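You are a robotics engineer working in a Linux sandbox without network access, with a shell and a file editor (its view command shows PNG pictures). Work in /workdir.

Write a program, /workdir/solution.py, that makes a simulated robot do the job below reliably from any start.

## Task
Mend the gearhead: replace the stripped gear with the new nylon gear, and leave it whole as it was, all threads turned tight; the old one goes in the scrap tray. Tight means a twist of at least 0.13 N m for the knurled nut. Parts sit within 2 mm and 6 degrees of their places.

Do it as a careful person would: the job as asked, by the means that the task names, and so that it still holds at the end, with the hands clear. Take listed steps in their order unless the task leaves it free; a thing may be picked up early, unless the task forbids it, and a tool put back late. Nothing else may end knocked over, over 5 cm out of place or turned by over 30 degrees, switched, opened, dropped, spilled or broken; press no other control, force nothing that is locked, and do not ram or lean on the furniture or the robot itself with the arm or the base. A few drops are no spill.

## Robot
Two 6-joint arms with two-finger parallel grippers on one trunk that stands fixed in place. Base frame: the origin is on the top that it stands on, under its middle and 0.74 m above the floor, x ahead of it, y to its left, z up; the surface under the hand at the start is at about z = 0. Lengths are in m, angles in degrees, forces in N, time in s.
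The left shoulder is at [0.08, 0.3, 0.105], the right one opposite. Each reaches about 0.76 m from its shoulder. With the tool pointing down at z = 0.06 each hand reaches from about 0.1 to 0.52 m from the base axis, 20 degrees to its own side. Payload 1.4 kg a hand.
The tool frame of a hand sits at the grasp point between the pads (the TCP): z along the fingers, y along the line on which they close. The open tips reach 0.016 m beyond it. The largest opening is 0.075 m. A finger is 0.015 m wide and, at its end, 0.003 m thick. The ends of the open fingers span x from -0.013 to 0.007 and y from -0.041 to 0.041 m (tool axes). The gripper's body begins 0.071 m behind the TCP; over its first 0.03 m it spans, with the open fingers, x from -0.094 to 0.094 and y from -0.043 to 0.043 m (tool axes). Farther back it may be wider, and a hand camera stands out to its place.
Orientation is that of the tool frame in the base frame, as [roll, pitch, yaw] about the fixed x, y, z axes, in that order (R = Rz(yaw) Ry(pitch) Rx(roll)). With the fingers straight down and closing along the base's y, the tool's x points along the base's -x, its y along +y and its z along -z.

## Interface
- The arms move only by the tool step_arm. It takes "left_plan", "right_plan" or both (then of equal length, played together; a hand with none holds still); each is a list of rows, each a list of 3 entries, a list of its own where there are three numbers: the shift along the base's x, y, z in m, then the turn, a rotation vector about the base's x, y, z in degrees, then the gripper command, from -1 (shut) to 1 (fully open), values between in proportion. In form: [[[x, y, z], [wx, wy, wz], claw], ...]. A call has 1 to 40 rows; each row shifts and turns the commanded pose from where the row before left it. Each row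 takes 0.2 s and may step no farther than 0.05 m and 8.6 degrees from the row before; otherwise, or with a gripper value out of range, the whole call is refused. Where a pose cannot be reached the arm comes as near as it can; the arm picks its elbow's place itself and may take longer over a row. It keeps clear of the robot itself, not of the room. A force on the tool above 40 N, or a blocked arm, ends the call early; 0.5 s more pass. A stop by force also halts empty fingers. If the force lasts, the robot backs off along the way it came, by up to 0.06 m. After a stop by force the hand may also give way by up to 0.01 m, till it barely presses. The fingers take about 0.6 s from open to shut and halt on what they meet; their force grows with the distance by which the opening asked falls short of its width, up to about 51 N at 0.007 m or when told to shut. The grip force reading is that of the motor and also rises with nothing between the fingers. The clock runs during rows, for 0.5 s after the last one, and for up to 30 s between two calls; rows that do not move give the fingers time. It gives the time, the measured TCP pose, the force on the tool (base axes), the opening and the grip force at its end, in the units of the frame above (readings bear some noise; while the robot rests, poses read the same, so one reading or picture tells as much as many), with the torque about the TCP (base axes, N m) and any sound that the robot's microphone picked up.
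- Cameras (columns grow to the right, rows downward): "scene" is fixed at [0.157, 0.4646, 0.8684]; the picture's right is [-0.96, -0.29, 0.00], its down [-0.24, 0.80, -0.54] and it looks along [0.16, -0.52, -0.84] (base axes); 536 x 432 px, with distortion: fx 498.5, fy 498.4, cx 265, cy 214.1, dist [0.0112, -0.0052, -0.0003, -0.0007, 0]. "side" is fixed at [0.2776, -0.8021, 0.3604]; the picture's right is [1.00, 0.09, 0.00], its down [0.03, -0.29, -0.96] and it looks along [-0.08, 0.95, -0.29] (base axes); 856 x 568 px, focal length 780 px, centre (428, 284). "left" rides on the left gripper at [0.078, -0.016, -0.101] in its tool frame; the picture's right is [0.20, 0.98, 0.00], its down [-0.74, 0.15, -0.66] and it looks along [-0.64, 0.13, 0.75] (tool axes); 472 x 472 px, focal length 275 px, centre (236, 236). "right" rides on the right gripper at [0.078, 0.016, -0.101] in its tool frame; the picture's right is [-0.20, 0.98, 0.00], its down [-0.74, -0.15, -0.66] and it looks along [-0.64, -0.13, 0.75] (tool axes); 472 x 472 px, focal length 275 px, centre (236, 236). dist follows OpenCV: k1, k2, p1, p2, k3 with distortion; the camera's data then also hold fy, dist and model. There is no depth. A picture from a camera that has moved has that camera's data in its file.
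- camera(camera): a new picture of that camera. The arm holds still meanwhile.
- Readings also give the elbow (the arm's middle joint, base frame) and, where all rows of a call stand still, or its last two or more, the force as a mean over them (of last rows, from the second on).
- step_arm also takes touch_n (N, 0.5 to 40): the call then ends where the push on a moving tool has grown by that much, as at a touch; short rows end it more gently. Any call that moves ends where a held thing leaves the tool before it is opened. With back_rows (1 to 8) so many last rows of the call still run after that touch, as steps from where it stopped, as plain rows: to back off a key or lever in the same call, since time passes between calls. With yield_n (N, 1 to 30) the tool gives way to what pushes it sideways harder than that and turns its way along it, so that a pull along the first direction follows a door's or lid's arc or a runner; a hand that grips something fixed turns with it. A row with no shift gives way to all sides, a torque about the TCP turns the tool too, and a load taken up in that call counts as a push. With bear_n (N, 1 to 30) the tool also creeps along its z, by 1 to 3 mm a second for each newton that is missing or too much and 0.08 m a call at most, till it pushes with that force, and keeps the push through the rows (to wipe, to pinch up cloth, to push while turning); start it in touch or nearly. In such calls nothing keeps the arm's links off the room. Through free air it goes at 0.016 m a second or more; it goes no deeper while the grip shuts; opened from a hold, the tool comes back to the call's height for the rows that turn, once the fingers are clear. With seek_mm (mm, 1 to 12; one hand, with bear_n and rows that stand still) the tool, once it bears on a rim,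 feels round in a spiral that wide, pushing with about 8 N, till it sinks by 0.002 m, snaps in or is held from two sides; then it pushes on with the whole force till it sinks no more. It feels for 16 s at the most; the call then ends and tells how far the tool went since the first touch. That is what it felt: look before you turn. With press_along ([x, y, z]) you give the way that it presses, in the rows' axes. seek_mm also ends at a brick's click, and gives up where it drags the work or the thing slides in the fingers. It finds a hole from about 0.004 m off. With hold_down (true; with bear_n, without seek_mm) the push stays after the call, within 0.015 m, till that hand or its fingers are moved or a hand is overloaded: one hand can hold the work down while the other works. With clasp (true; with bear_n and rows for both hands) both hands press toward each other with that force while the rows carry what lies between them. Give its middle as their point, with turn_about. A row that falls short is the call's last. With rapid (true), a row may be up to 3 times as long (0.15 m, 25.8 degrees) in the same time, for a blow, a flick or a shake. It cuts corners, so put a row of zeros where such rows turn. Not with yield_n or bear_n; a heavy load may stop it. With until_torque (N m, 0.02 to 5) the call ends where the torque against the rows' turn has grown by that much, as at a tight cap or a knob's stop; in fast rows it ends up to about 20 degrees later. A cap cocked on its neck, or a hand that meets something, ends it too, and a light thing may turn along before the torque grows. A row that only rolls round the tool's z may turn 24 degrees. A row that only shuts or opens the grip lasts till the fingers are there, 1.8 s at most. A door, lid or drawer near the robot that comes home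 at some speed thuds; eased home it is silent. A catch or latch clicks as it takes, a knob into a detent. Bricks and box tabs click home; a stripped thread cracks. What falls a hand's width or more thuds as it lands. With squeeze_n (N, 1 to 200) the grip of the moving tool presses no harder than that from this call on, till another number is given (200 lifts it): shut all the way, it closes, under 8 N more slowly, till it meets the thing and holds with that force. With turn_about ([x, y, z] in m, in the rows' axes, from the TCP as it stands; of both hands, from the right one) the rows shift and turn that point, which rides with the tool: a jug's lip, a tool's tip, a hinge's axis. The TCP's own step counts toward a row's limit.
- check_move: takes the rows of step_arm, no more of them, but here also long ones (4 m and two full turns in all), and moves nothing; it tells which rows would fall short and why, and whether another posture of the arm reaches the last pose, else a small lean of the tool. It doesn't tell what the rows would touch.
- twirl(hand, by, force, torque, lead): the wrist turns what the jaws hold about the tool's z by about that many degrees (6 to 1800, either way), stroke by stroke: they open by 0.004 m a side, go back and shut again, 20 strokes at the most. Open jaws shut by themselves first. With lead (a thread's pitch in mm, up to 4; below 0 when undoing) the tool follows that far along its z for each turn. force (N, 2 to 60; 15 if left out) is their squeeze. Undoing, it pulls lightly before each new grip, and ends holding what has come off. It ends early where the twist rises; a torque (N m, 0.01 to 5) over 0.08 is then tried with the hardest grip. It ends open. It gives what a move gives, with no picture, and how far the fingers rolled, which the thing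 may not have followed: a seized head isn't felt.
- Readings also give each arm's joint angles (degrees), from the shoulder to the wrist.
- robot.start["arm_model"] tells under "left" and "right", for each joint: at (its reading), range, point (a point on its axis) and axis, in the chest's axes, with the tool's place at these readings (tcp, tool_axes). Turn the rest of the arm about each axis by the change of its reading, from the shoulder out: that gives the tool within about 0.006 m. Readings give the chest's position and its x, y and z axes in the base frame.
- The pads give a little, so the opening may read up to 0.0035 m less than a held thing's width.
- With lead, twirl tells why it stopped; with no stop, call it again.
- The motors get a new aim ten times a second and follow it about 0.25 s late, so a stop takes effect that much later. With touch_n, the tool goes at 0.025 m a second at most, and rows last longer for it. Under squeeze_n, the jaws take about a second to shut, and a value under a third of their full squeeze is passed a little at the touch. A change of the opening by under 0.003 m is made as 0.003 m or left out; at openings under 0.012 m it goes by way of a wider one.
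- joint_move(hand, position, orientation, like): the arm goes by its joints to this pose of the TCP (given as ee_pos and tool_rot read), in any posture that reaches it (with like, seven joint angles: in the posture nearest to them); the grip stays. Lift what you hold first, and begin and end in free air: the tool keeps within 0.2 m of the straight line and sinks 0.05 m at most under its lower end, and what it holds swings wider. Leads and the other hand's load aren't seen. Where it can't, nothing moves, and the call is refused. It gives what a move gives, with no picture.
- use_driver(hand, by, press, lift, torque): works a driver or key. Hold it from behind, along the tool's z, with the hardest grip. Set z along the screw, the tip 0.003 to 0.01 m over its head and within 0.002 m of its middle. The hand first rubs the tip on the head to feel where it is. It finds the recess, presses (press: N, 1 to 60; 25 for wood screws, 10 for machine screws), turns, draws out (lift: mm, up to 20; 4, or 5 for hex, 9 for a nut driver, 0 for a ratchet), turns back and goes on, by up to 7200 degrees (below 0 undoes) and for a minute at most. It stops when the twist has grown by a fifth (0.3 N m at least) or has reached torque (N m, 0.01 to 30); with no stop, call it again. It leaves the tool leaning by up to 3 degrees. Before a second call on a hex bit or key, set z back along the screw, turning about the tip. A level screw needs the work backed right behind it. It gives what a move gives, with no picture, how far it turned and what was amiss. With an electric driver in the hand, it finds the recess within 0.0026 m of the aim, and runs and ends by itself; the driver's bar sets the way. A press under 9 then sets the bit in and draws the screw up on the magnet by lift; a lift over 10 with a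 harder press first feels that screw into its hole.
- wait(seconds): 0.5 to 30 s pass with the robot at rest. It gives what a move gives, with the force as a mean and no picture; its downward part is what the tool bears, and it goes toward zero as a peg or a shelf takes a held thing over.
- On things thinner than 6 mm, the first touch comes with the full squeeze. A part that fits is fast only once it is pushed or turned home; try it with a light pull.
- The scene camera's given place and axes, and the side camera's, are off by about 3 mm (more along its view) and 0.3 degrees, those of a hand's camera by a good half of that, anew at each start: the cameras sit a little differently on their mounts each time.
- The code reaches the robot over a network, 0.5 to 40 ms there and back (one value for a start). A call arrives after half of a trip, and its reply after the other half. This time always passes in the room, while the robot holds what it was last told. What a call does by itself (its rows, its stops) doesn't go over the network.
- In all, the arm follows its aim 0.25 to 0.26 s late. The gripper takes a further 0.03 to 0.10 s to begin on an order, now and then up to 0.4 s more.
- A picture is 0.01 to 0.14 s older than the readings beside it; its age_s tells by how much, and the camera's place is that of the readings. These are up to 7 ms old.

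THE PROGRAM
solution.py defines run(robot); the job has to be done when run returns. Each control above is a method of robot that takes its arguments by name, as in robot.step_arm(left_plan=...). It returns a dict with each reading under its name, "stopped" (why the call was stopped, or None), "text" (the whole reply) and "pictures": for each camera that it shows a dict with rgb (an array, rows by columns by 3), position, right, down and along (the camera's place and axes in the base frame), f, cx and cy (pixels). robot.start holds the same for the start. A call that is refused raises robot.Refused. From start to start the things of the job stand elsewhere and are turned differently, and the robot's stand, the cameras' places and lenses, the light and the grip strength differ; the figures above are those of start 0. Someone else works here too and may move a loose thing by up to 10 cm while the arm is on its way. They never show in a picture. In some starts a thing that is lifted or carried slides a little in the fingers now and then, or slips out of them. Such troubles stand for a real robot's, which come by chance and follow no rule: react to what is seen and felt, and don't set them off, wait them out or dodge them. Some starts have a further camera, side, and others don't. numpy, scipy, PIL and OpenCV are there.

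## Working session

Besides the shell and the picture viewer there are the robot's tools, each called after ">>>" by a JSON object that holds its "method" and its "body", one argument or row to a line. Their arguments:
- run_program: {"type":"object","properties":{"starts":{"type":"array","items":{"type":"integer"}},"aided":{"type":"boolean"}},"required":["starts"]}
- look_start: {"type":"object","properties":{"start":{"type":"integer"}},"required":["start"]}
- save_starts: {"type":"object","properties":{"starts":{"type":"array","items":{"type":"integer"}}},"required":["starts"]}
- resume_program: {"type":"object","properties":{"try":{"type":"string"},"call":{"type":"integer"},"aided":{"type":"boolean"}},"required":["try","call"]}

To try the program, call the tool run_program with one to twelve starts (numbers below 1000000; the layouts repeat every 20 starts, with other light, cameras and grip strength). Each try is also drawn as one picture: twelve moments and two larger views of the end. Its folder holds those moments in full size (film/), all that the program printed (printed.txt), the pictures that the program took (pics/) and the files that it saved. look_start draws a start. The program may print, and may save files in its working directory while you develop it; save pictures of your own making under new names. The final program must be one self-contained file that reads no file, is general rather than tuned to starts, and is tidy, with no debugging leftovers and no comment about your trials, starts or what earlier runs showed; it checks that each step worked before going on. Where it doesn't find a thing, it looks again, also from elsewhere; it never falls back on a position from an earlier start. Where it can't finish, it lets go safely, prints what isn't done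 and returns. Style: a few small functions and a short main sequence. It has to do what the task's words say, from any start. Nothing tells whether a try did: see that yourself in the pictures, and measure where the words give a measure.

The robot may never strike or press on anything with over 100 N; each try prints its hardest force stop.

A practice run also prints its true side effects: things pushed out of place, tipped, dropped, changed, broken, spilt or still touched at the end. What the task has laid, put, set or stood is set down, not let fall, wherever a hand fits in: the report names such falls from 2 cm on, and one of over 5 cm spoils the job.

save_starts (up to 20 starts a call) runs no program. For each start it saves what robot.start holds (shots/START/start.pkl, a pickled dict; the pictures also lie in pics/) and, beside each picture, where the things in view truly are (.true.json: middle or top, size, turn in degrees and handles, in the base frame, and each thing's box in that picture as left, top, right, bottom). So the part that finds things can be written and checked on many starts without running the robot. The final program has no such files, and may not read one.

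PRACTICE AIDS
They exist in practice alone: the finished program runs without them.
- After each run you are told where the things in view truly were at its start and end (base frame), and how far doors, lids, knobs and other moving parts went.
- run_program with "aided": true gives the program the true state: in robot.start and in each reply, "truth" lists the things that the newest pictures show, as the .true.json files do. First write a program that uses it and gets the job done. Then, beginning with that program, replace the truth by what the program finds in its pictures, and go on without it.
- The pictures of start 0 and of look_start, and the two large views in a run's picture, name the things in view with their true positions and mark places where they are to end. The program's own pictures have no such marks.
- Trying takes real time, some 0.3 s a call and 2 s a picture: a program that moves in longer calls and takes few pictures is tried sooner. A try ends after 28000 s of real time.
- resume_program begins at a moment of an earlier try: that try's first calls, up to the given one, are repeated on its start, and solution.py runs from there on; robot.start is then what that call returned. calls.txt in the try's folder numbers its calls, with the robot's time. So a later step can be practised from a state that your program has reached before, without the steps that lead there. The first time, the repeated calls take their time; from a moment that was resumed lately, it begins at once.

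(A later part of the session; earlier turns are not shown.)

```bash
cd /workdir/dev; cat c2_arm.py
```

```text
# ---------------------------------------------------------------- the arms

OPEN = 75 * MM
SLACK = 10 * MM
TIP = 16 * MM
TRAVEL = 0.125
FINGER = np.array([(6.31, 16.92, -34.01), (6.14, 7.54, -11.16), (6.09, 2.64, 16.28),
                   (5.18, 0.12, 16.40), (-6.34, -0.07, 15.44), (-33.6, 0.97, -15.68)]) * MM
JOINTS = [0, 1, 3, 4, 5, 6]
PITCH, ROLL = 3, 5
PLAY = np.array([0.11, 0, 0, 0.12, 0.1, 0.05]) * DEG
CREEP = np.repeat([0.02, 0.06], 3)
UP = np.eye(6)[2]
STILL = "still"


class Chain:
    """The arm's geometry as its motors read it."""

    def __init__(self, start, side):
        model, chest = start["arm_model"][side], np.array(start["chest position"])
        self.zero = np.array(model["at"])[JOINTS] * DEG
        self.limits = np.array(model["range"])[JOINTS] * DEG
        self.points = np.array(model["point"])[JOINTS] + chest
        self.axes = np.array(model["axis"])[JOINTS]
        self.tool = pose(model["tcp"] + chest, Rotation.from_matrix(np.transpose(model["tool_axes"])).as_matrix())

    def forward(self, angles):
        """The tool's pose and its derivatives by the joints."""
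        T, axes, points = np.eye(4), [], []
        for axis, point, angle in zip(self.axes, self.points, angles - self.zero):
            axes.append(T[:3, :3] @ axis)
            points.append(apply(T, point))
            R = turn(axis * angle)
            T = T @ pose(point - R @ point, R)
        T = T @ self.tool
        return T, np.vstack([np.cross(axes, T[:3, 3] - points).T, np.transpose(axes)])

    def solve(self, T):
        """Joint angles for a tool pose that points about down; None if it is too far off."""
        bearing = np.arctan2(*(T[:3, 3] - self.points[0])[1::-1])
        angles = np.array([0, 15, 105, 60, 90, 0]) * DEG
        angles[[0, ROLL]] = [bearing, wrap(heading(T) - bearing)] * np.sign(self.axes[[0, ROLL], 2])
        for _ in range(40):
            now, J = self.forward(angles)
            miss = gap(T, now)
            if np.abs(miss).max() < 2e-6:
                return angles
            step = np.linalg.solve(J.T @ J + 1e-6 * np.eye(6), J.T @ miss)
            angles = angles + step * min(1, 0.4 / np.abs(step).max())
        return None


class Arm:
    """One arm. It learns from its camera how far its true pose lies from its readings."""

    def __init__(self, robot, side):
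        self.robot, self.side, self.reply = robot, side, robot.start
        self.chain = Chain(robot.start, side)
        self.foot = self.chain.points[0]
        self.aim, self.jaws, self.load = self.reading(), OPEN, None
        self.angles = self.motors()
        # Errors of the six joints, of the arm's foot (shift, turn) and of the tool's place.
        self.error = np.zeros(15)
        self.spread = np.diag(np.repeat([0.015, 0.035, 0.014, 0.01, 0.0005], 3) ** 2)
        self.looked_at, self.fixes = self.angles, 0
        self.mount = inverse(self.aim) @ View(robot.start["pictures"][side]).pose

    def read(self, name):
        return self.reply[f"{self.side}_{name}"]

    def reading(self):
        return pose(self.read("ee_pos"), Rotation.from_euler("xyz", self.read("tool_rot"), True).as_matrix())

    def motors(self):
        exact = self.chain.solve(self.reading())
        return np.array(self.read("joint angles"))[JOINTS] * DEG if exact is None else exact

    def model(self, angles, error):
        T = self.chain.forward(angles + error[:6])[0] @ pose(error[12:])
        return nudge(pose(self.foot), error[6:12]) @ pose(-self.foot) @ T

    def pose(self):
        """Where the tool truly is."""
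        return self.model(self.angles, self.error)

    def lag(self):
        """The step from the tool to where it is told to be."""
        return gap(self.aim, self.chain.forward(self.angles)[0])

    def miss(self, T):
        """The step from the tool to a true pose."""
        return gap(self.aim_for(T), self.chain.forward(self.angles)[0])

    def bearing(self, place):
        return np.arctan2(place[1] - self.foot[1], place[0] - self.foot[0])

    def roll(self, T):
        return wrap(heading(T) - self.bearing(T[:3, 3]))

    def facing(self, place, roll=0.0):
        return down(place, self.bearing(place) + roll)

    def angles_for(self, T):
        """The joint readings that put the tool truly at T, and the outward lean that this takes."""
        foot = nudge(pose(self.foot), self.error[6:12]) @ pose(-self.foot)
        axis, lean = turn([0, 0, self.bearing(T[:3, 3])]) @ [0, -1, 0], 0.0
        low, high = (self.chain.limits + [DEG, -DEG]).T
        for _ in range(12):
            angles = self.chain.solve(inverse(foot) @ nudge(T, np.r_[0, 0, 0, axis * lean]) @ pose(-self.error[12:]))
            if angles is not None:
                angles = angles - self.error[:6]
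                if angles[PITCH] < high[PITCH]:
                    return (angles, lean) if (low < angles).all() and (angles < high).all() else (None, np.inf)
            lean += 8 * DEG if angles is None else 0.5 * (angles[PITCH] - high[PITCH]) + 0.2 * DEG
        return None, np.inf

    def lean(self, *poses):
        return max(self.angles_for(T)[1] for T in poses)

    def aim_for(self, T):
        angles = self.angles_for(T)[0]
        if angles is None:
            raise Trouble(f"the {self.side} hand cannot reach {T[:3, 3].round(3)}")
        return self.chain.forward(angles)[0]

    def play(self, rows, **options):
        """Runs rows, each a step of the aim and an opening of the jaws."""
        plan = [[step[:3].tolist(), (step[3:] / DEG).tolist(), float(np.clip(2 * jaws / OPEN - 1, -1, 1))]
                for step, jaws in rows]
        self.reply = self.robot.step_arm(**{f"{self.side}_plan": plan}, **options)
        motors = self.motors()
        self.angles = np.clip(self.angles, motors - PLAY, motors + PLAY)
        for step, self.jaws in rows:
            self.aim = nudge(self.aim, step)
        stopped = self.reply["stopped"] or any("out of reach" in key for key in self.reply)
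        if stopped:
            self.aim = self.reading()
        if self.load is not None and not self.holds(self.load.kind):
            raise Mishap(f"the {self.load.name} has slipped from the fingers")
        if stopped:
            raise Mishap(f"the {self.side} hand was stopped on its way")

    def holds(self, kind):
        return abs(self.read("opening") - kind.width) < 4 * MM

    def move(self, *items, lead=np.zeros(6), pace=0.045, spin=8.3 * DEG, **options):
        """Goes through items: true poses, which the aim passes by lead, openings of the jaws and STILL."""
        rows, last, jaws = [], self.aim, self.jaws
        for item in items:
            if isinstance(item, np.ndarray):
                aim = nudge(self.aim_for(item), lead)
                whole, last = gap(aim, last), aim
                count = int(max(norm(whole[:3]) / pace, norm(whole[3:]) / spin)) + 1
                rows += [(whole / count, jaws)] * count
            else:
                jaws = jaws if item is STILL else item
                rows.append((np.zeros(6), jaws))
        for first in range(0, len(rows), 40):
            self.play(rows[first:first + 40], **options)

    def shift(self, step, rows=1):
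        self.play([(np.asarray(step) / rows, self.jaws)] * rows)

    def settle(self, T, within=0.7 * MM, tries=4):
        """Creeps onto T against the friction of the joints. Tells whether it was there already."""
        for count in range(tries):
            miss = self.miss(T)
            if norm(miss[:3] * [1, 1, 0.4]) < within and norm(miss[3:]) < 0.8 * DEG:
                return count == 0
            self.shift(0.75 * np.clip(miss, -CREEP, CREEP))
        return False

    def sink(self, T, pace, push=0.011):
        """Creeps straight down to T. Where it meets something that bears the push, it eases off and tells so."""
        lead = self.lag()
        while self.miss(T)[2] < -0.5 * MM:
            if self.lag()[2] < lead[2] - push:
                self.shift(0.7 * (lead - self.lag()))
                return False
            self.shift(0.6 * np.clip(self.miss(T), -CREEP / 8, CREEP / 8) * [1, 1, 0, 1, 1, 1] - pace * UP)
        return True

    def pull(self):
        """Pulls lightly upward. Tells whether what is held came along; if not, eases off again."""
        height = self.pose()[2, 3]
        self.shift(0.014 * UP, 2)
        note("pull", (self.pose()[2, 3] - height) * 1000)
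        if self.pose()[2, 3] > height + 0.0025:
            return True
        self.shift(-0.014 * UP)
        return False

    def way(self, start, end, step=0.04, spin=7 * DEG):
        """Poses from start to end; the wrist rolls the way that its range allows."""
        rolls = [self.roll(start), self.roll(end)]
        tilts = [gap(T, down(T[:3, 3], heading(T))) for T in (start, end)]
        shift, swing = end[:3, 3] - start[:3, 3], wrap(self.bearing(end[:3, 3]) - self.bearing(start[:3, 3]))
        count = int(max(norm(shift) / step, abs(rolls[1] - rolls[0] + swing) / spin)) + 1
        return [nudge(self.facing(start[:3, 3] + s * shift, rolls[0] + s * (rolls[1] - rolls[0])),
                      tilts[0] + s * (tilts[1] - tilts[0])) for s in np.arange(1, count + 1) / count]

    def travel(self, T, jaws=STILL):
        """Rises, sets the jaws, and goes at a safe height to the pose above T."""
        here = self.pose()
        above = at_height(here, max(TRAVEL, here[2, 3]))
        if self.load is None:
            self.swing(*self.way(here, above), jaws, *self.way(above, at_height(T, TRAVEL), 0.05, 20 * DEG))
        else:
            self.move(*self.way(here, above), jaws, *self.way(above, at_height(T, TRAVEL)))

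    def swing(self, *items, **options):
        self.move(*items, pace=0.07, spin=25 * DEG, rapid=True, **options)

    def fingers(self, sign):
        return FINGER * [1, sign, 1] + [0, sign * self.read("opening") / 2, 0]

    def look(self):
        """A picture from the hand, with the gripper masked."""
        view = View(self.robot.camera(camera=self.side)["pictures"][self.side])
        for sign in (-1, 1):
            points = view.project(self.fingers(sign), self.mount)
            flanks = points[[-1, 0]] + 8 * (points[[-1, 0]] - points[[-2, 1]])
            outline = np.int32(np.vstack([points, flanks]))
            cv2.fillPoly(view.blocked, [outline], 1)
            cv2.polylines(view.blocked, [outline], True, 1, 5)
        view.blocked[int(view.project(np.array([0, 0, -0.055]), self.mount)[1]):] = 1
        view.pose = self.pose() @ self.mount
        return view

    def find_mount(self):
        """Measures the camera's place on the hand from the open fingers."""
        view = View(self.robot.camera(camera=self.side)["pictures"][self.side])
        outline = np.concatenate([path(self.fingers(sign), 1.5 * MM) for sign in (-1, 1)])
        shift = view.best_shift(view.project(outline, self.mount), 12)
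        guess = np.r_[-self.mount[:3, :2] @ (shift / view.focal) * 0.13, 0, 0, 0]
        fit = Fit(view, lambda x: view.project(outline, nudge(self.mount, x)), lambda x: True,
                  doubt(3, 0.12), (6, 4, 3, 2, 1.5, 1.5), guess)
        note("mount", view, fit)
        if fit.share > 0.7:
            self.mount = nudge(self.mount, fit.x)
        return fit.share > 0.7

    def locate(self, view, frame, shape):
        """Corrects the arm's errors from a picture of a known shape that stands at frame."""
        angles = self.angles
        travel = np.minimum(np.abs(angles - self.looked_at) / (10 * DEG), 1)
        drift = (0.3 + travel) * [0.08, 0.06, 0.06, 0.12, 0.12, 0.2] * DEG
        spread = self.spread + np.diag(np.r_[drift, np.zeros(9)] ** 2)
        camera = self.model(angles, self.error) @ self.mount
        H = slopes(lambda d: gap(self.model(angles, self.error + d) @ self.mount, camera), 15)
        prior, points = H @ spread @ H.T, apply(frame, shape.pairs)

        def draw(x):
            return view.project(points, nudge(camera, x))

        def shown(x):
            return shape.shown(apply(inverse(frame), camera[:3, 3] + x[:3]))

        fits = [Fit(view, draw, shown, prior, spans) for spans in ((3, 2, 1.5, 1.5), (7, 5, 3, 2, 1.5, 1.5))]
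        if prior[3, 3] > DEG ** 2:
            for roll in np.arange(-6, 7, 2) * DEG:
                guess = np.r_[0, 0, 0, camera[:3, 2] * roll]
                pairs = draw(guess)
                shift = view.best_shift(pairs[shown(guess) & view.free(pairs[:, 0])], 56) / view.focal
                guess[3:] += 0.85 * camera[:3, :3] @ [shift[1], -shift[0], 0]
                fits.append(Fit(view, draw, shown, prior, (10, 8, 6, 4, 3, 2, 1.5, 1.5), guess))
        fit = max(fits, key=lambda fit: fit.count * fit.share)
        note("locate", view, fit)
        if fit.share < 0.6 or fit.count < 40:
            return False
        gain = spread @ H.T @ np.linalg.inv(prior)
        self.error = self.error + gain @ fit.x
        for _ in range(3):
            self.error += gain @ gap(nudge(camera, fit.x), self.model(angles, self.error) @ self.mount)
        self.spread = spread - gain @ (prior - fit.spread) @ gain.T
        self.looked_at, self.fixes = angles, self.fixes + 1
        return True
```

```bash
cd /workdir/dev; cat c3_model.py c4_bench.py c5_nut.py
```

```text
# ---------------------------------------------------------------- the things
# The gearhead's frame lies on the bench under the middle of its cover, the output shaft toward -y.
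# A part's frame lies in the middle of its underside.

AXIS = np.zeros(2)
STUDS = [np.array([x * 19.5, y * 59]) * MM for y in (-1, 1) for x in (-1, 1)]
SHAFT, MIDDLE, INPUT = np.array([[0, -29.8], [0, 0.6], [0, 29.6]]) * MM
BASE_TOP, COVER_TOP = 24 * MM, 53 * MM
FIXTURE = [block(AXIS, 0.0445, 0.1047, 0, 0.009), block(AXIS, 0.0175, 0.092, 0, 0.022),
           block(AXIS, 0.029, 0.068, 0, 0.066), block(SHAFT, 0.005, 0.005, 0, 0.077)]
PINION = 12
TRAY_FLOOR = 4 * MM
ANY_WAY = np.arange(0, 360, 15) * DEG


class Kind:
    """What a thing looks like and how it is held.

    rim is the border of its patch of colour, and turns are the yaws in which its edges look different.
    The fingers shut to width with the tool at hold from the thing's frame, heading toward one of grips.
    It is free of its pins when it has risen by entry.
    """

    def __init__(self, edges, rim, colour, turns=(0,), width=0.0, hold=(0, 0, 0), grips=ANY_WAY, entry=0.0, teeth=0):
        self.shape, self.rim, self.colour, self.turns = Shape(edges), rim, colour, turns
        self.width, self.hold, self.grips, self.entry, self.teeth = width, hold, grips, entry, teeth
        reach = np.linalg.norm(rim[:, 0, :2], axis=1)
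        self.round = np.ptp(reach) < MM
        self.margin = min(0.25 * reach.min(), 6 * MM)
        self.yaws = [0] if self.round else np.arange(0, 180, 5) * DEG
        self.hull = np.vstack([self.shape.pairs[:, 0], rim[:, 0], rim[:, 0] * [1, 1, 0]])

    def held(self, grip):
        """The thing's pose in the tool's frame."""
        return inverse(spun(grip) @ down(self.hold, 0))


class Part:
    """A thing of the job: fitted at its seat, loose at its pose, or held at hold in a hand."""

    def __init__(self, name, kind, seat=None, fitted=True):
        self.name, self.kind, self.seat, self.fitted = name, kind, seat, fitted
        self.pose, self.hold = seat if fitted else None, None

    def hull(self):
        return apply(self.pose, self.kind.hull)


def cover_edges(z):
    edges = [rectangle(-0.0121, 0.0121, -0.0081, 0.0422, z + 0.0002)]
    for s in (-1, 1):
        edges += [line((s * 0.029, -0.046, z), (s * 0.029, 0.046, z)),
                  line((-0.009, s * 0.068, z), (0.009, s * 0.068, z))]
    return edges


def nut_edges(centre, z):
    return [ring(centre, 0.0092, z + 0.013, 27), ring(centre, 0.003, z + 0.013, 10)]


def cluster(colour, height):
    """A gear wheel with a pinion on top."""
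    return Kind([teeth(26, 0.0057), teeth(PINION, height), ring(AXIS, 0.003, height, 10)],
                ring(AXIS, 0.0195, 0.006, 20), colour, np.arange(-90, 90, 2) * DEG, 0.0195, (0, 0, 0.023),
                np.arange(15, 360, 30) * DEG, 0.016, 26)


NUT = Kind(nut_edges(AXIS, 0), ring(AXIS, 0.0092, 0.013), "other", width=0.0175, hold=(0, 0, 0.0215), entry=0.006)
COVER = Kind(cover_edges(0.029) + [ring(stud, 0.0035, 0.029, 10) for stud in STUDS],
             rectangle(-0.029, 0.029, -0.068, 0.068, 0.029, 0.012), "blue",
             np.add.outer([0, 180], np.arange(-4, 5, 2)).ravel() * DEG, 0.057, (-0.018, 0, 0.028),
             np.array([90, -90]) * DEG, 0.035)
NEW_GEAR, OLD_GEAR, BRASS_GEAR = cluster("pale", 0.0148), cluster("dark", 0.0148), cluster("other", 0.0128)
OUTPUT_GEAR = Kind([apply(spun(np.pi / 28), teeth(28, 0.0207)), ring(AXIS, 0.0038, 0.052, 10)],
                   ring(AXIS, 0.021, 0.021, 20), "other", np.arange(-6, 7, 2) * DEG, 0.0075, (0, 0, 0.042),
                   entry=0.0115, teeth=28)
TRAY = Kind([rectangle(-0.065, 0.065, -0.05, 0.05, 0.035)], rectangle(-0.065, 0.065, -0.05, 0.05, 0.035, 0.012), "red")


def gearhead_shape(eye, nuts, covered, geared):
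    """The gearhead's edges with these nuts on, with or without its cover and its output gear."""
    edges = [rectangle(-0.0445, 0.0445, -0.1047, 0.1047, 0.0053)]
    blocks = [block(AXIS, 0.0282, 0.067, 0, (COVER_TOP if covered else BASE_TOP) - 0.0005),
              block(AXIS, 0.016, 0.091, 0, 0.017)]
    for s in (-1, 1):
        edges.append(path([(-0.0174, s * 0.07, 0.0177), (-0.0174, s * 0.0916, 0.0177),
                           (0.0174, s * 0.0916, 0.0177), (0.0174, s * 0.07, 0.0177)]))
    if covered:
        edges += cover_edges(COVER_TOP)
    else:
        edges += [post(stud, 0.003, 0.027, 0.056, eye) for stud in STUDS]
        edges += [line((s * 0.0287, -0.058, BASE_TOP), (s * 0.0287, 0.058, BASE_TOP), 4 * MM) for s in (-1, 1)]
        edges += [line((-0.02, s * 0.0675, BASE_TOP), (0.02, s * 0.0675, BASE_TOP)) for s in (-1, 1)]
        edges += [ring(MIDDLE, 0.0023, 0.0473, 10), ring(INPUT, 0.0023, 0.0404, 10)]
        blocks += [block(INPUT, 0.019, 0.019, 0, 0.03), block(MIDDLE, 0.019, 0.019, 0, 0.037)]
    if geared:
        edges.append(ring(SHAFT, 0.0038, 0.0765, 10))
        blocks += [block(SHAFT, 0.004, 0.004, 0, 0.076), block(SHAFT, 0.02, 0.02, 0, 0.045)]
    else:
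        edges.append(ring(SHAFT, 0.005, 0.0244))
    for stud in nuts:
        edges += nut_edges(stud, COVER_TOP)
        blocks.append(block(stud, 0.009, 0.009, 0, 0.065))
    return Shape(edges, blocks)


def find_gearhead(view):
    """The gearhead's frame in a picture of the bench, or None."""
    score, cover = view.search(COVER, np.array([0.3, 0, BASE_TOP]), 0.3)
    if score < 0.3:
        return None
    guesses = np.array([at_height(cover, 0) @ level((x * MM, y * MM, 0), flip)
                        for flip in (0, np.pi) for x in (-3, 3) for y in range(-18, 19, 6)])
    fit = view.measure(gearhead_shape(None, STUDS, True, True), guesses, doubt([10, 10, 0.01], [0.01, 0.01, 5]),
                       len(guesses), (4, 3, 2, 1.5, 1.5))
    note("gearhead", view, fit, score)
    return level(fit.pose[:3, 3], heading(fit.pose)) if fit.share > 0.68 and fit.count > 80 else None


# ---------------------------------------------------------------- the bench

CELL = 4 * MM


def hand_points(jaws):
    """Points on the outside of the fingers, of the gripper's body and of its camera, in the tool frame."""
    fingers = [(x, side * (jaws / 2 + thick), TIP - rise) for rise in np.arange(0, 0.09, 0.008) for side in (-1, 1)
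               for x, thick in ((0.007, 0.003 + 0.3 * rise), (-rise / 2, 0.003 + 0.2 * rise), (-0.007 - rise, 0.003))]
    body = [(x, y, -0.071) for x in np.arange(-0.1, 0.11, 0.02) for y in (-0.045, 0, 0.045)]
    return np.array(fingers + body)


class Bench:
    """A map of where the mat is bare."""

    def __init__(self):
        self.corner = np.array([-0.1, -0.6])
        self.places = np.stack(np.meshgrid(np.arange(200), np.arange(300), [0]), -1)[:, :, 0] * CELL
        self.places[..., :2] += self.corner
        self.bare = np.zeros(self.places.shape[:2], bool)

    def cells(self, points):
        index = ((points[..., :2] - self.corner) / CELL).round().astype(np.int32)
        return np.clip(index, 0, np.array(self.bare.shape[::-1]) - 1)

    def patch(self, points):
        return cv2.fillPoly(np.zeros(self.bare.shape, np.uint8), [cv2.convexHull(self.cells(points))], 1) > 0

    def see(self, view):
        """Takes in a picture, and gives the cells where it shows something other than mat."""
        other, blocked = np.moveaxis(sample(np.dstack([view.mask("other"), view.blocked]), view.project(self.places)), 2, 0)
        shown = (blocked < 0.1) & (np.linalg.norm(self.places - view.pose[:3, 3], axis=2) < 2.2 * view.pose[2, 3])
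        self.bare |= shown & (other < 0.5)
        return shown & (other >= 0.5)

    def heights(self, hulls, skip=None):
        """How high things stand; what is not known may rise steeply from its edge."""
        known = np.zeros(self.bare.shape, np.float32)
        for hull in hulls:
            known = np.maximum(known, self.patch(hull) * np.float32(hull[:, 2].max()))
        near = known > 0 if skip is None else (known > 0) | self.patch(skip)
        unknown = ~self.bare & (cv2.dilate(np.uint8(near), np.ones((5, 5))) == 0)
        depth = cv2.distanceTransform(np.uint8(unknown), cv2.DIST_L2, 3) * CELL
        return np.maximum(known, np.minimum(3 * depth, 0.02 + 1.4 * depth))

    def room(self, heights, T, jaws):
        """How far the hand at T stays above what stands round it."""
        points = apply(T, hand_points(jaws))
        below = cv2.dilate(heights, np.ones((3, 3)))[tuple(self.cells(points).T[::-1])]
        return np.where(below > 0, points[:, 2] - below, 1).min()

    def spots(self, heights, kind, yaw, near, margin):
        """Poses in which a thing has bare mat all round it, the nearest first."""
        rim = self.cells(apply(level(np.r_[self.corner + 25 * CELL, 0], yaw), kind.rim[:, 0]))
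        taken = cv2.dilate(np.uint8(heights > 0), cv2.fillPoly(np.zeros((51, 51), np.uint8), [rim], 1))
        places = self.places[::2, ::2][cv2.distanceTransform(1 - taken, cv2.DIST_L2, 3)[::2, ::2] * CELL > margin]
        return [level(place, yaw) for place in places[np.argsort(np.linalg.norm(places - near, axis=1))]]


# ---------------------------------------------------------------- the nuts

SPAN = 116 * DEG
LEAD = 1 * MM / (2 * np.pi)
THREAD = 2060 * DEG
# The wrist winds up by one degree for about 0.1 N m.
SNUG, FIRM, TIGHT = np.array([0.7, 1.5, 2.1]) * DEG


class Wrench:
    """A hand that turns a nut, which stands at place, stroke by stroke."""

    def __init__(self, arm, place):
        self.arm, self.place, self.hold = arm, np.array(place), NUT.held(0)
        self.low, self.high = (sign * next((span for span in SPAN - np.arange(0, 60, 4) * DEG
                                            if arm.lean(self.tool(sign * span)) < 10 * DEG), 0) for sign in (-1, 1))
        self.roll, self.lead, self.turned = 0.0, np.zeros(6), 0.0

    def tool(self, roll):
        return level(self.place, self.arm.bearing(self.place) + roll) @ inverse(self.hold)

    def arc(self, roll):
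        start, self.roll = self.roll, roll
        return [self.tool(angle) for angle in np.linspace(start, roll, int(abs(roll - start) / (22 * DEG)) + 2)[1:]]

    def regrip(self, roll):
        """Opens the fingers and rolls back round the nut."""
        self.hold = NUT.held(0)
        self.arm.swing(NUT.width + SLACK, *self.arc(roll), lead=self.lead)
        self.lead[:3] += 0.6 * self.arm.miss(self.tool(roll))[:3]

    def turn(self, roll):
        """Turns the nut with the hardest grip. Gives the angle by which the wrist is wound up."""
        by = roll - self.roll
        self.place[2] += LEAD * by
        self.turned += abs(by)
        self.arm.swing(*[0.0][:int(self.arm.jaws > 0)], *self.arc(roll), lead=self.lead)
        note("turn", (self.turned / DEG, self.arm.lag()[5] / DEG, self.arm.miss(self.tool(roll))[:3] * 1000, self.lead[:3] * 1000))
        if not self.arm.holds(NUT):
            raise Mishap("the fingers have come off a nut")
        return self.arm.lag()[5] * np.sign(by)

    def undo(self):
        """Turns the nut till a light pull lifts it."""
        self.arm.settle(self.tool(self.low), 1.2 * MM, 2)
        self.roll, self.lead[:3] = self.low, self.arm.lag()[:3]
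        while self.turned < 1.6 * THREAD:
            self.turn(self.high)
            if self.turned > 0.75 * THREAD and self.arm.pull():
                return
            self.regrip(self.low)
        raise Mishap("a nut does not come off")

    def start(self, nut):
        """Presses the held nut on its stud and turns it once. Tells whether the thread has taken it."""
        self.hold, self.roll, self.turned = nut.hold, self.high, 0.0
        self.place[:2] = (self.arm.pose() @ nut.hold)[:2, 3]
        self.place[2] = nut.seat[2, 3] + NUT.entry
        self.arm.sink(raised(self.tool(self.high), -0.004), 1.5 * MM, 0.007)
        note("on stud", (gap(self.arm.pose() @ nut.hold, nut.seat)[:3] * 1000,))
        self.lead[:3] = self.arm.lag()[:3] - 0.003 * UP[:3]
        self.turn(self.low)
        self.lead[2] += 0.004
        self.arm.shift(0.004 * UP)
        self.place[:2] = nut.seat[:2, 3]
        return not self.arm.pull()

    def tighten(self):
        """Runs the nut down, and turns it on in small steps till the wrist is wound up enough."""
        while self.turned + self.high - self.low < 0.85 * THREAD:
            self.regrip(self.high)
            self.turn(self.low)
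        twists, bearing = [], 0.0
        twist = most = 0.0
        while twist < TIGHT and bearing < 50 * DEG and self.turned < 1.6 * THREAD:
            if self.roll < self.low + 4 * DEG:
                self.regrip(self.high)
            step = min(np.clip(12 * (TIGHT - twist), 4 * DEG, 20 * DEG), self.roll - self.low)
            twists.append(self.turn(self.roll - step))
            twist = twists[-1] - min(np.median(twists[:8]), DEG)
            most, bearing = max(most, twist), (bearing + step) * (twist > SNUG)
        self.arm.shift(-self.arm.lag() * [0, 0, 0, 0, 0, 0.7])
        self.arm.move(NUT.width + SLACK, raised(self.arm.pose(), 0.025), lead=self.lead)
        note("tight", (self.turned / DEG, most / DEG))
        if most < FIRM:
            raise Mishap("a nut does not get tight")
```

```bash
cd /workdir/dev; cat c6_job.py m1.py
```

```text
# ---------------------------------------------------------------- the job

MAST = block(AXIS, 0.04, 0.04, 0, 1)
TRIES = [level((0, 0, 0))] * 2 + [level(apply(spun(k * 2.4), [radius * MM, 0, 0]), turned * DEG) for k, (radius, turned)
                                  in enumerate([(0.9, 0), (0.9, 0), (0.9, 0), (0, 1), (0, -1), (1.8, 0), (1.8, 0), (1.8, 0)])]


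def steps(reach, step):
    return np.arange(-int(reach / step), int(reach / step) + 1) * step


class Job:
    def __init__(self, robot):
        self.robot, self.bench, self.frame = robot, Bench(), None
        self.arms = [Arm(robot, side) for side in ("right", "left")]
        self.resting, self.active = set(), self.arms[0]

    # ------------------------------------------------------------ looking

    def rest(self, arm):
        if arm not in self.resting:
            arm.travel(arm.facing(arm.foot + [0.2, 0.1 * arm.foot[1], 0]))
            self.resting.add(arm)

    def use(self, arm):
        for other in self.arms:
            if other is not arm:
                self.rest(other)
        self.resting.discard(arm)
        self.active = arm
        return arm

    def overviews(self):
        for arm in self.arms:
            self.rest(arm)
        for name in ("scene", "side"):
            if name in self.robot.start["pictures"]:
                yield View(self.robot.camera(camera=name)["pictures"][name])

    def lay_out(self):
        def seat(centre, z):
            return self.frame @ pose([*centre, z])

        self.nuts = [Part("nut", NUT, seat(stud, COVER_TOP)) for stud in STUDS]
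        self.cover = Part("cover", COVER, seat(AXIS, BASE_TOP))
        self.output = Part("output gear", OUTPUT_GEAR, seat(SHAFT, 0.0245))
        self.old_gear = Part("stripped gear", OLD_GEAR, seat(MIDDLE, 0.0315))
        self.new_gear = Part("new gear", NEW_GEAR, seat(MIDDLE, 0.0315), False)
        self.brass = Part("brass gear", BRASS_GEAR, seat(INPUT, 0.0245))
        self.tray = Part("scrap tray", TRAY, None, False)
        self.parts = [*self.nuts, self.cover, self.output, self.old_gear, self.new_gear, self.brass, self.tray]

    def survey(self):
        """Finds the gearhead, and lays out its parts."""
        views = [View(self.robot.start["pictures"]["scene"]), *self.overviews()]
        for arm in self.arms:
            arm.find_mount()
        frames = (find_gearhead(view) for view in views)
        self.frame = next((frame for frame in frames if frame is not None), None)
        if self.frame is None:
            raise Trouble("the gearhead is not in sight")
        for view in views[:2]:
            self.bench.see(view)
        self.lay_out()
        for part in self.new_gear, self.tray:
            score, found = max((self.search(view, part, self.frame, 0.42) for view in views), key=lambda pair: pair[0])
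            part.pose = found if score > 0.7 else None

    def hulls(self, skip=None):
        """The things on the bench whose places are known."""
        loose = [part for part in self.parts if part.pose is not None and not part.fitted and part is not skip]
        return [apply(self.frame, corners(box)) for box in FIXTURE] + [part.hull() for part in loose]

    def heights(self, part):
        return self.bench.heights(self.hulls(part) + [corners(MAST)], None if part.pose is None else part.hull())

    def search(self, view, part, near, reach):
        return view.without(self.hulls(part)).search(part.kind, near[:3, 3] * [1, 1, 0], reach)

    def sight(self, arm):
        """Looks with a hand, and measures what it holds and where it is. Tells whether the gearhead showed."""
        view = arm.look()
        if arm.load is not None:
            self.check_hold(arm, view)
            view = view.without([apply(view.pose @ inverse(arm.mount) @ arm.load.hold, arm.load.kind.hull)])
        nuts = [stud for stud, nut in zip(STUDS, self.nuts) if nut.fitted]
        shape = gearhead_shape(apply(inverse(self.frame), view.pose[:3, 3]), nuts, self.cover.fitted, self.output.fitted)
        located = arm.locate(view, self.frame, shape)
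        view.pose, self.view = arm.pose() @ arm.mount, view
        self.taken = self.bench.see(view) if arm.fixes else np.zeros_like(self.bench.bare)
        note("at", apply(inverse(self.frame), arm.pose()[:3, 3]) * 1000)
        return located

    def check_hold(self, arm, view):
        """Measures how the held part sits in the fingers."""
        part, view = arm.load, view.without([])
        view.pose = arm.mount
        for reach in 0.002, 0.008:
            turns = [yaw for yaw in part.kind.turns if abs(yaw) < 9 * DEG]
            guesses = variants(part.hold, (steps(reach, 0.6 * MM), [0], steps(reach, 2 * MM)), turns)
            fit = view.measure(part.kind.shape, guesses, doubt([2, 0.5, 1.5], [0.7, 2, 2 * (len(turns) > 1) + 0.01]))
            note("hold", view, fit, fit.pose[:3, 3] * 1000, fit.pose[:2, 2] / DEG)
            if fit.share > 0.65 and fit.count > 12:
                part.hold = fit.pose
                return True
        return False

    def measure(self, part, near, reach):
        """Looks for the edges of a part that stands about at near in the newest picture."""
        kind, grid = part.kind, steps(reach, 0.7 * MM if part.kind.round else 1.5 * MM)
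        fit = self.view.measure(kind.shape, variants(near, (grid, grid, [0]), kind.turns),
                                doubt([2, 2, 0.7], [0.3, 0.3, 2 * (len(kind.turns) > 1) + 0.01]))
        note(part.name, self.view, fit, fit.pose[:3, 3] * 1000, heading(fit.pose) / DEG)
        if fit.share > 0.65 and fit.count > 0.35 * len(kind.shape.pairs):
            return level(fit.pose[:3, 3], heading(fit.pose))
        return None

    def spot(self, part):
        """Looks for a loose part in the newest picture, near where it was. Tells whether it showed."""
        for reach in 0.015, 0.13:
            score, found = self.search(self.view, part, part.pose, reach)
            note("search", (part.name, reach, score))
            if score > 0.55 and part is not self.tray:
                found = self.measure(part, found @ spun(heading(part.pose) * part.kind.round), 0.003)
            if score > 0.55 and found is not None:
                part.pose = found
                return True
        return False

    def hunt(self, part):
        """Gives the likely poses of a lost part, from more and more pictures."""
        near = self.frame if part.pose is None else part.pose
        stands = [(arm, arm.facing(apply(level(arm.foot, bearing * np.sign(arm.foot[1])), [radius, 0, 0]), roll))
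                  for arm in self.arms for bearing in np.array([-70, -35, 0, 35]) * DEG
                  for radius, roll in ((0.37, 0), (0.25, 1.2), (0.25, -1.2))]

        def views():
            yield from self.overviews()
            for arm, stand in sorted(stands, key=lambda pair: norm((pair[1] - near)[:2, 3])):
                self.use(arm).travel(stand, OPEN)
                self.sight(arm)
                yield self.view

        for view in views():
            score, found = self.search(view, part, near, 0.3)
            note("hunt", (part.name, score))
            if score > 0.65:
                yield found
        raise Trouble(f"the {part.name} is not to be found")

    # ------------------------------------------------------------ carrying

    def holds(self, arm, part):
        """The ways to hold a part in which this hand's wrist can bring it to its seat."""
        holds = [part.kind.held(grip) for grip in part.kind.grips]
        return [hold for hold in holds if part.kind.round or abs(arm.roll(part.seat @ inverse(hold))) < SPAN]

    def grasp(self, arm, part, T, holds=None, heights=None):
        """The best tool pose for a part that stands on the bench at T, with its cost."""
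        heights, best = self.heights(part) if heights is None else heights, (np.inf, None)
        for hold in holds or self.holds(arm, part):
            tool = T @ inverse(hold)
            tight = max(0, 0.01 - self.bench.room(heights, tool, part.kind.width + SLACK + 4 * MM))
            cost = tight / (2 * MM) + 0.2 * abs(arm.roll(tool))
            if cost < best[0]:
                best = min(best, (cost + arm.lean(raised(tool, 0.02)) / (2 * DEG), tool), key=lambda pair: pair[0])
        return best

    def take(self, arm, part, tool):
        """Comes down round a part and shuts the fingers."""
        arm.move(raised(tool, 0.004), lead=arm.lag(), pace=0.012)
        arm.settle(tool, MM, 3)
        hold = inverse(arm.pose()) @ part.pose
        arm.move(0.0, STILL)
        if not arm.holds(part.kind):
            raise Mishap(f"the {part.name} is not in the fingers")
        hold[1, 3] = 0
        if not part.fitted:
            self.bench.bare |= self.bench.patch(part.hull())
        arm.load, part.hold, part.pose, part.fitted = part, hold, None, False

    def release(self, arm, height=0.0):
        """Opens the fingers; the part stays where it stands."""
        part, arm.load = arm.load, None
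        T = arm.pose() @ part.hold
        part.pose = at_height(level(T[:3, 3], heading(T)), height)
        arm.move(min(OPEN, part.kind.width + SLACK), raised(arm.pose(), 0.03), lead=arm.lag(), pace=0.015)

    def set_down(self, arm, tool, height=0.0):
        """Lowers the held part till it stands, and lets go."""
        arm.move(raised(tool, 0.008), lead=arm.lag(), pace=0.025)
        arm.sink(raised(tool, -0.012), 3 * MM, 0.006)
        note("set down", (arm.pose()[2, 3] - tool[2, 3]) * 1000)
        self.release(arm, height)

    def turned_holds(self, part):
        return [part.hold @ spun(yaw) for yaw in (ANY_WAY if part.kind.round else (0, np.pi))]

    def free_spot(self, arm, taker):
        """A place on bare mat for the held part: on this hand's side, or where the taker's can have it, too."""
        part, hands = arm.load, {arm, taker or arm}
        heights, near = self.heights(part), self.frame[:3, 3] + [-0.05, 0.4 * sum(hand.foot[1] for hand in hands), 0]
        for margin, reach in (0.026, 0.39), (0.016, 0.43):
            for spot in self.bench.spots(heights, part.kind, heading(self.frame), near, margin):
                if all(0.18 < norm((spot[:3, 3] - hand.foot)[:2]) < reach for hand in hands):
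                    cost, tool = self.grasp(arm, part, spot, self.turned_holds(part), heights)
                    if cost < 1 and (taker is None or self.grasp(taker, part, tool @ part.hold, None, heights)[0] < 1):
                        return tool @ part.hold
        raise Trouble(f"there is no room for the {part.name}")

    def park(self, arm, taker=None):
        """Stands the held part on the mat, at a spot that still looks bare from close by."""
        part = arm.load
        for _ in range(4):
            spot = self.free_spot(arm, taker)
            arm.travel(spot @ inverse(part.hold))
            self.sight(arm)
            patch = self.bench.patch(apply(spot, part.kind.hull))
            note("spot", (spot[:3, 3] * 1000, (patch & self.taken).sum(), patch.sum()))
            if (patch & self.taken).sum() < 0.3 * patch.sum():
                return self.set_down(arm, spot @ inverse(part.hold))
            self.bench.bare &= ~self.taken
        raise Trouble(f"there is no room for the {part.name}")

    def pick(self, arm, part):
        """Tries once to pick up a loose part: True if it is held, False if it was elsewhere, None if it didn't show."""
        tool = self.grasp(arm, part, part.pose)[1]
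        self.use(arm).travel(tool, min(OPEN, part.kind.width + 2 * SLACK))
        for rise in 0.03, None:
            self.sight(arm)
            if not self.spot(part):
                return None
            last, (cost, tool) = tool, self.grasp(arm, part, part.pose)
            if tool is None or norm(gap(tool, last)[:2]) > (0.02 if rise else 0.006):
                return False
            arm.move(*arm.way(arm.pose(), raised(tool, rise or 0.02)), min(OPEN, part.kind.width + SLACK + 4 * MM),
                     lead=arm.lag())
        self.take(arm, part, tool)
        return True

    def fetch(self, arm, part):
        """Gets a loose part into this hand from wherever it is; the other hand brings it nearer if need be."""
        if arm.load is part:
            return
        for hand in self.arms:
            if hand.load is part:
                self.park(hand, arm)
        guesses, shown = self.hunt(part), None if part.pose is None else True
        for _ in range(12):
            if shown is None:
                part.pose = next(guesses)
            costs = {hand: self.grasp(hand, part, part.pose)[0] for hand in self.arms}
            hand = arm if costs[arm] < min(costs.values()) + 1.5 else min(costs, key=costs.get)
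            shown = self.pick(hand, part) if costs[hand] < np.inf else None
            if shown and hand is arm and part.hold[2, 2] < -np.cos(3 * DEG):
                return
            if shown:
                self.park(hand, arm)
        raise Trouble(f"the {part.name} cannot be picked up")

    # ------------------------------------------------------------ the gearhead

    def along(self, arm, tools):
        """Of some tool poses, the one with the camera looking along the gearhead."""
        return min(tools, key=lambda tool: 2 * abs(wrap(heading(tool) - heading(self.frame) - np.pi / 2, np.pi))
                   + abs(arm.roll(tool)))

    def seat_grasp(self, arm, part):
        return self.along(arm, [part.seat @ inverse(hold) for hold in self.holds(arm, part)])

    def nearest(self, T):
        return min(self.arms, key=lambda arm: norm((T[:3, 3] - arm.foot)[:2]))

    def arm_for(self, part):
        if part.kind is NUT:
            return self.nearest(part.seat)
        return min(self.arms, key=lambda arm: arm.lean(raised(self.seat_grasp(arm, part), part.kind.entry + 0.006)) / DEG
                   + (arm.side == "left"))

    def approach(self, arm, part, tool):
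        """Brings the open fingers over a fitted part, and makes sure of where they are."""
        for roll in (0, 80 * DEG, -80 * DEG) if arm.fixes < 3 else ():
            arm.travel(arm.facing(part.seat[:3, 3], roll))
            self.sight(arm)
        arm.travel(tool, min(OPEN, part.kind.width + SLACK + 8 * MM * (part.kind is not NUT)))
        self.sight(arm)
        arm.move(raised(tool, 0.025), lead=arm.lag())
        if not self.sight(arm):
            raise Mishap("the gearhead is not where it was seen")

    def lift_out(self, arm, part):
        """Draws a fitted part straight up off its pins."""
        tool = self.seat_grasp(arm, part)
        self.approach(arm, part, tool)
        self.take(arm, part, tool)
        arm.move(*arm.way(arm.pose(), raised(arm.pose(), part.kind.entry + 0.01), 0.005), lead=arm.lag())

    def line_up(self, arm, seat):
        """Brings the held part to rest just over the pins of a seat."""
        part, over = arm.load, raised(seat, arm.load.kind.entry + 0.0025)
        arm.move(*arm.way(arm.pose(), raised(over, 0.004) @ inverse(part.hold)), lead=arm.lag())
        arm.settle(over @ inverse(part.hold), 0.5 * MM, 2)
        for _ in range(3):
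            self.sight(arm)
            note("miss", gap(arm.pose() @ part.hold, seat) * np.repeat([1000, 1 / DEG], 3))
            if arm.settle(over @ inverse(part.hold), 0.45 * MM):
                break

    def meshing_seats(self, part):
        """The seats of a part, turned so that a gear's teeth fall between those of the pinion that drives it."""
        if not part.kind.teeth:
            return [part.seat]
        driver = self.new_gear if part is self.output else self.brass
        phase = (heading(self.frame) - heading(driver.pose)) * PINION
        return [level(part.seat[:3, 3], heading(self.frame) + (phase + k * 2 * np.pi) / part.kind.teeth)
                for k in range(part.kind.teeth)]

    def push_home(self, arm, seat):
        """Lowers a part that is on its pins; a gear is turned a little if its teeth meet. Tells whether it is home."""
        part = arm.load
        for share in (0, 1 / 3, -1 / 3, 1 / 6, 1 / 2) if part.kind.teeth else (0, 0):
            tool = seat @ spun(share * 2 * np.pi / max(part.kind.teeth, 1)) @ inverse(part.hold)
            if share:
                arm.settle(at_height(tool, arm.pose()[2, 3] + 0.003), MM, 3)
            arm.sink(raised(tool, -0.003), 3 * MM)
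            self.sight(arm)
            note("home", gap(arm.pose() @ part.hold, seat) * np.repeat([1000, 1 / DEG], 3))
            if (arm.pose() @ part.hold)[2, 3] < seat[2, 3] + 1.5 * MM:
                return True
        return False

    def insert(self, arm, part):
        """Sets the held part on its pins."""
        tool = self.along(arm, [seat @ inverse(part.hold) for seat in self.meshing_seats(part)])
        part.seat = tool @ part.hold
        arm.travel(tool)
        self.sight(arm)
        for shift in TRIES:
            seat = part.seat @ shift
            self.line_up(arm, seat)
            if arm.sink(raised(seat, part.kind.entry - 0.004) @ inverse(part.hold), 1.5 * MM) and self.push_home(arm, seat):
                self.release(arm, seat[2, 3])
                part.fitted = True
                return
        raise Mishap(f"the {part.name} does not go onto its seat")

    def unscrew(self, arm, nut):
        """Turns a nut off its stud and holds it."""
        wrench = Wrench(arm, nut.seat[:3, 3])
        self.approach(arm, nut, wrench.tool(wrench.low))
        arm.move(wrench.tool(wrench.low), lead=arm.lag(), pace=0.012)
        wrench.undo()
        arm.load, nut.hold, nut.pose, nut.fitted = nut, NUT.held(0), None, False

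    def screw_on(self, arm, nut):
        """Starts the held nut on its stud and turns it tight."""
        nut.hold = nut.hold @ spun(heading(inverse(nut.hold)))
        wrench = Wrench(arm, nut.seat[:3, 3] + [0, 0, NUT.entry])
        arm.travel(wrench.tool(wrench.high))
        self.sight(arm)
        for shift in TRIES[1:5]:
            self.line_up(arm, level(nut.seat[:3, 3], heading(wrench.tool(wrench.high))) @ shift)
            if wrench.start(nut):
                arm.load, nut.pose, nut.fitted = None, nut.seat, True
                return wrench.tighten()
        raise Mishap("a nut does not take its thread")

    # ------------------------------------------------------------ the steps

    def take_off(self, part):
        """Takes a part off the gearhead, and stands it on the mat or, if it is scrap, in the tray."""
        arm = self.use(self.arm_for(part))
        if part.fitted:
            (self.unscrew if part.kind is NUT else self.lift_out)(arm, part)
        if part is self.old_gear:
            self.scrap(part)
        elif arm.load is part:
            self.park(arm)

    def scrap(self, part):
        """Stands a part in the middle of the scrap tray."""
        guesses, shown = self.hunt(self.tray), self.tray.pose is not None
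        for _ in range(8):
            if not shown:
                for arm in self.arms:
                    if arm.load is part:
                        self.park(arm)
                self.tray.pose = next(guesses)
            arm = self.nearest(self.tray.pose)
            self.fetch(arm, part)
            last = self.tray.pose
            arm.travel(arm.facing(last[:3, 3]))
            self.sight(arm)
            shown = self.spot(self.tray)
            if shown and norm(gap(self.tray.pose, last)[:2]) < 0.025:
                floor = raised(self.tray.pose, TRAY_FLOOR)
                self.set_down(arm, self.along_tray(arm, floor), TRAY_FLOOR)
                return arm.travel(arm.pose())
        raise Trouble("the scrap tray cannot be reached")

    def along_tray(self, arm, floor):
        return min((floor @ inverse(hold) for hold in self.turned_holds(arm.load)), key=lambda tool: abs(arm.roll(tool)))

    def put_on(self, part):
        """Fetches a part and fits it."""
        arm = self.arm_for(part)
        if part.fitted:
            self.unscrew(self.use(arm), part)
        self.fetch(arm, part)
        (self.screw_on if part.kind is NUT else self.insert)(arm, part)

    def recover(self, part):
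        """Frees the hand after a mishap, and looks for where the part has got to."""
        arm = self.active
        if arm.load is not None and arm.holds(part.kind):
            return self.park(arm)
        if arm.load is not None:
            arm.load, part.pose = None, level((arm.pose() @ part.hold)[:3, 3] * [1, 1, 0])
        arm.move(min(OPEN, part.kind.width + SLACK))
        arm.travel(arm.pose())
        self.sight(arm)

    def do(self, step, part):
        for attempt in range(6):
            try:
                if attempt:
                    self.recover(part)
                return step(part)
            except Mishap as mishap:
                print(f"{mishap}; trying again".capitalize())
                note("MISHAP", str(mishap))
        raise Trouble(f"the {part.name} keeps going wrong")


def run(robot):
    robot=Spy(robot)
    job = Job(robot)
    try:
        job.survey()
        for k,part in enumerate((*job.nuts, job.cover, job.output, job.old_gear)):
            log('===== take off',part.name)
            job.do(job.take_off, part); checkpoint(job,'%02d'%k)
        for k,part in enumerate((job.new_gear, job.output, job.cover, *job.nuts)):
            log('===== put on',part.name)
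            job.do(job.put_on, part); checkpoint(job,'%02d'%(k+7))
        for arm in job.arms:
            job.rest(arm)
    except (Trouble, robot.Refused) as trouble:
        print('TROUBLE', trouble); log('TROUBLE', trouble)
```

```bash
cd /workdir/dev; cat devtools.py build.sh ed.py show.sh; ls; ls ../runs
```

```text
import pickle,time,os,sys,numpy as np,cv2
np.set_printoptions(precision=3,suppress=True,linewidth=200)
T0=time.time(); LOG=[None]; CNT=[0]; QUIET=[False,False]
def load(run):
    out=[]
    with open('/workdir/runs/%s/trace.pkl'%run,'rb') as f:
        while True:
            try: out.append(pickle.load(f))
            except EOFError: return out
def log(*a):
    if any(QUIET): return
    if LOG[0] is None: LOG[0]=open('log.txt','a',buffering=1)
    print(*a,file=LOG[0])
def note(tag,view=None,fit=None,*more):
    if any(QUIET): return
    if fit is None: return log('  #',tag,*[np.round(v,2) if isinstance(v,(float,np.ndarray)) else v for v in (view if isinstance(view,tuple) else (view,))])
    log('  #',tag,'share %.2f n %d'%(fit.share,fit.count),np.round(fit.x*1000,1),*more)
    im=cv2.resize(view.rgb[...,::-1],None,fx=2,fy=2,interpolation=cv2.INTER_CUBIC).copy()
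    for p,s,h in zip(fit.pixels,fit.seen,fit.hit):
        if s: cv2.circle(im,tuple(np.int32(np.clip((p+.5)*16,-1e5,1e5))),8,(0,0,255) if h else (255,0,255),-1,cv2.LINE_AA,3)
    os.makedirs('fits',exist_ok=True); cv2.imwrite('fits/%03d_%s.jpg'%(CNT[0],tag.replace(' ','_')),im[:720])
def brief(t):
    return ' | '.join('%s %s t%s y%s'%(x['name'][:14],(np.array(x['centre'])*1000).round().astype(int).tolist(),x['tilt'],int(x['yaw'])) for x in t if 'centre' in x and x['name'].split()[-1] in('nut','gear','cover'))
class Spy:
    def __init__(s,r,replay=None):
        s.r=r; s.start=r.start; s.Refused=r.Refused; s.f=open('trace.pkl','wb'); s.tr=None; s.old=[]
        if replay:
            s.old=load(replay[0])[:replay[1]+1]; s.start=s.old.pop(0)[2]; QUIET[0]=True
        pickle.dump(('start',{},s.start),s.f); s.last=s.start
    def __getattr__(s,name):
        def f(**kw):
            t=time.time(); CNT[0]+=1
            if not s.old: QUIET[0]=False
            try:
                if s.old:
                    n,kw0,r=s.old.pop(0)
                    if n!=name: QUIET[0]=False; log('REPLAY MISMATCH',CNT[0],n,name); raise SystemExit('replay mismatch')
                    kw=kw0
                else: r=getattr(s.r,name)(**kw)
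            except s.Refused as e: log(CNT[0],name,'REFUSED',e); raise
            s.last=r
            pickle.dump((name,kw,{k:v for k,v in r.items() if k!='text'}),s.f); s.f.flush()
            h=kw.get('hand') or ('left' if 'left_plan' in kw else 'right')
            o={k:(round(v,3) if isinstance(v,float) else v) for k,v in kw.items() if not k.endswith('plan')}
            if name=='camera': log(CNT[0],name,kw['camera'])
            else:
                pl=kw.get(h+'_plan'); d=''
                if pl: d='n%d d%s w%s g%.1f'%(len(pl),(np.sum([x[0] for x in pl],0)*1000).round(1),np.sum([x[1] for x in pl],0).round(1),(pl[-1][2]+1)*37.5)
                ex=[f'{k}: {v}' for k,v in r.items() if k not in ('text','truth','pictures','stopped','clock') and not k.startswith(('left_','right_','chest')) and 'joints allow' not in k]
                o.pop('rapid',0)
                if 'clock' in r: log(CNT[0],name[:4],h[0],d,o or '','-> t%.0f/%.0f'%(r['clock'],time.time()-T0),(np.array(r[h+'_ee_pos'])*1000).round(1),'F',r.get(h+'_mean force',r[h+'_wrist_force']),'Mz',r[h+'_moment'][2],'o%.1f gf%.0f'%(r[h+'_opening']*1000,r[h+'_finger_force']),r['stopped'] or '',*ex)
                else: log(CNT[0],name,o,*ex)
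            if r.get('truth'):
                b=set(brief(r['truth']).split(' | '))
                if s.tr is not None and b-s.tr: log('     truth:',' | '.join(sorted(b-s.tr)))
                s.tr=b
            return r
        return f
def save(name,obj): pickle.dump(obj,open(name+'.pkl','wb'))
ARM=('aim','jaws','error','spread','looked_at','fixes','mount','angles')
def checkpoint(job,name):
    st=dict(call=CNT[0],start=job.robot.start,frame=job.frame,bare=job.bench.bare,resting=[a.side for a in job.resting],
        arms={a.side:({k:getattr(a,k) for k in ARM},{k:v for k,v in a.reply.items() if k!='pictures'},None if a.load is None else job.parts.index(a.load)) for a in job.arms},
        parts=[(p.name,p.pose,p.fitted,p.hold,p.seat) for p in job.parts])
    pickle.dump(st,open('cp%s.pkl'%name,'wb')); log('=== checkpoint',name,'after call',CNT[0])
def restore(Job,spy,path):
    st=pickle.load(open('/workdir/runs/'+path+'.pkl','rb')); spy.start=st['start']; CNT[0]=st['call']
    job=Job(spy); job.frame=st['frame']; job.bench.bare=st['bare']; job.lay_out()
    for p,(n,ps,f,h,seat) in zip(job.parts,st['parts']):
        assert p.name==n,(p.name,n); p.pose,p.fitted,p.hold=ps,f,h
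        if seat is not None: p.seat=seat
    for a in job.arms:
        d,a.reply,l=st['arms'][a.side]; a.__dict__.update(d); a.load=None if l is None else job.parts[l]
        if a.side in st['resting']: job.resting.add(a)
    return job
#!/bin/bash
# build.sh main.py : concatenates the parts with the development hooks
cd /workdir/dev
( echo "import sys; sys.path.insert(0,'/workdir/dev')"; echo "from devtools import *"; cat c[0-9]_*.py; cat "$1" ) > ../solution.py
python3 -m py_compile ../solution.py && rm -rf ../__pycache__
def sub(f,a,b):
    s=open(f).read(); assert s.count(a)==1,(f,a,s.count(a)); open(f,'w').write(s.replace(a,b))
def cut(f,a,b,new):
    s=open(f).read(); i=s.index(a); j=s.index(b,i) if b else len(s); open(f,'w').write(s[:i]+new+s[j:])
#!/bin/bash
# show.sh run [from [to]] : compact log
awk -v a=${2:-0} -v b=${3:-99999} '/^[0-9]+ /{n=$1} n>=a&&n<=b' /workdir/runs/$1/log.txt | sed -E 's/knurled //g; s/ +/ /g; s/\[ /[/g; s/stopped in row.*//; s/gearhead //g' | cut -c1-${W:-170}
S1.pkl
__pycache__
build.sh
c1_geom.py
c2_arm.py
c3_model.py
c4_bench.py
c5_nut.py
c6_job.py
cal1.py
cal2.py
cal3.py
cal4.py
cal5.py
cal6.py
cal7.py
data_013_start20.pkl
data_013_start24.pkl
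data_013_start26.pkl
data_013_start35.pkl
devtools.py
e1.py
e2.py
e3.py
e4.py
e5.py
e6.py
e7.py
e8.py
ed.py
fake.py
fing.pkl
fits.py
grp.pkl
kin.py
lay.py
lib0.py
m1.py
mkcp.py
off.py
old
show.sh
t1.py
t2.py
t3.py
t4.py
t5.py
t6.py
tw.py
vis0.py
zoom.py
002_start0
003_start7
004_start1
004_start13
004_start16
004_start3
004_start4
004_start6
005_start7
006_start7
007_start7
008_start7
009_start7
010_start16
010_start2
010_start6
010_start7
011_start16
012_start16
013_start20
013_start24
013_start26
013_start35
```

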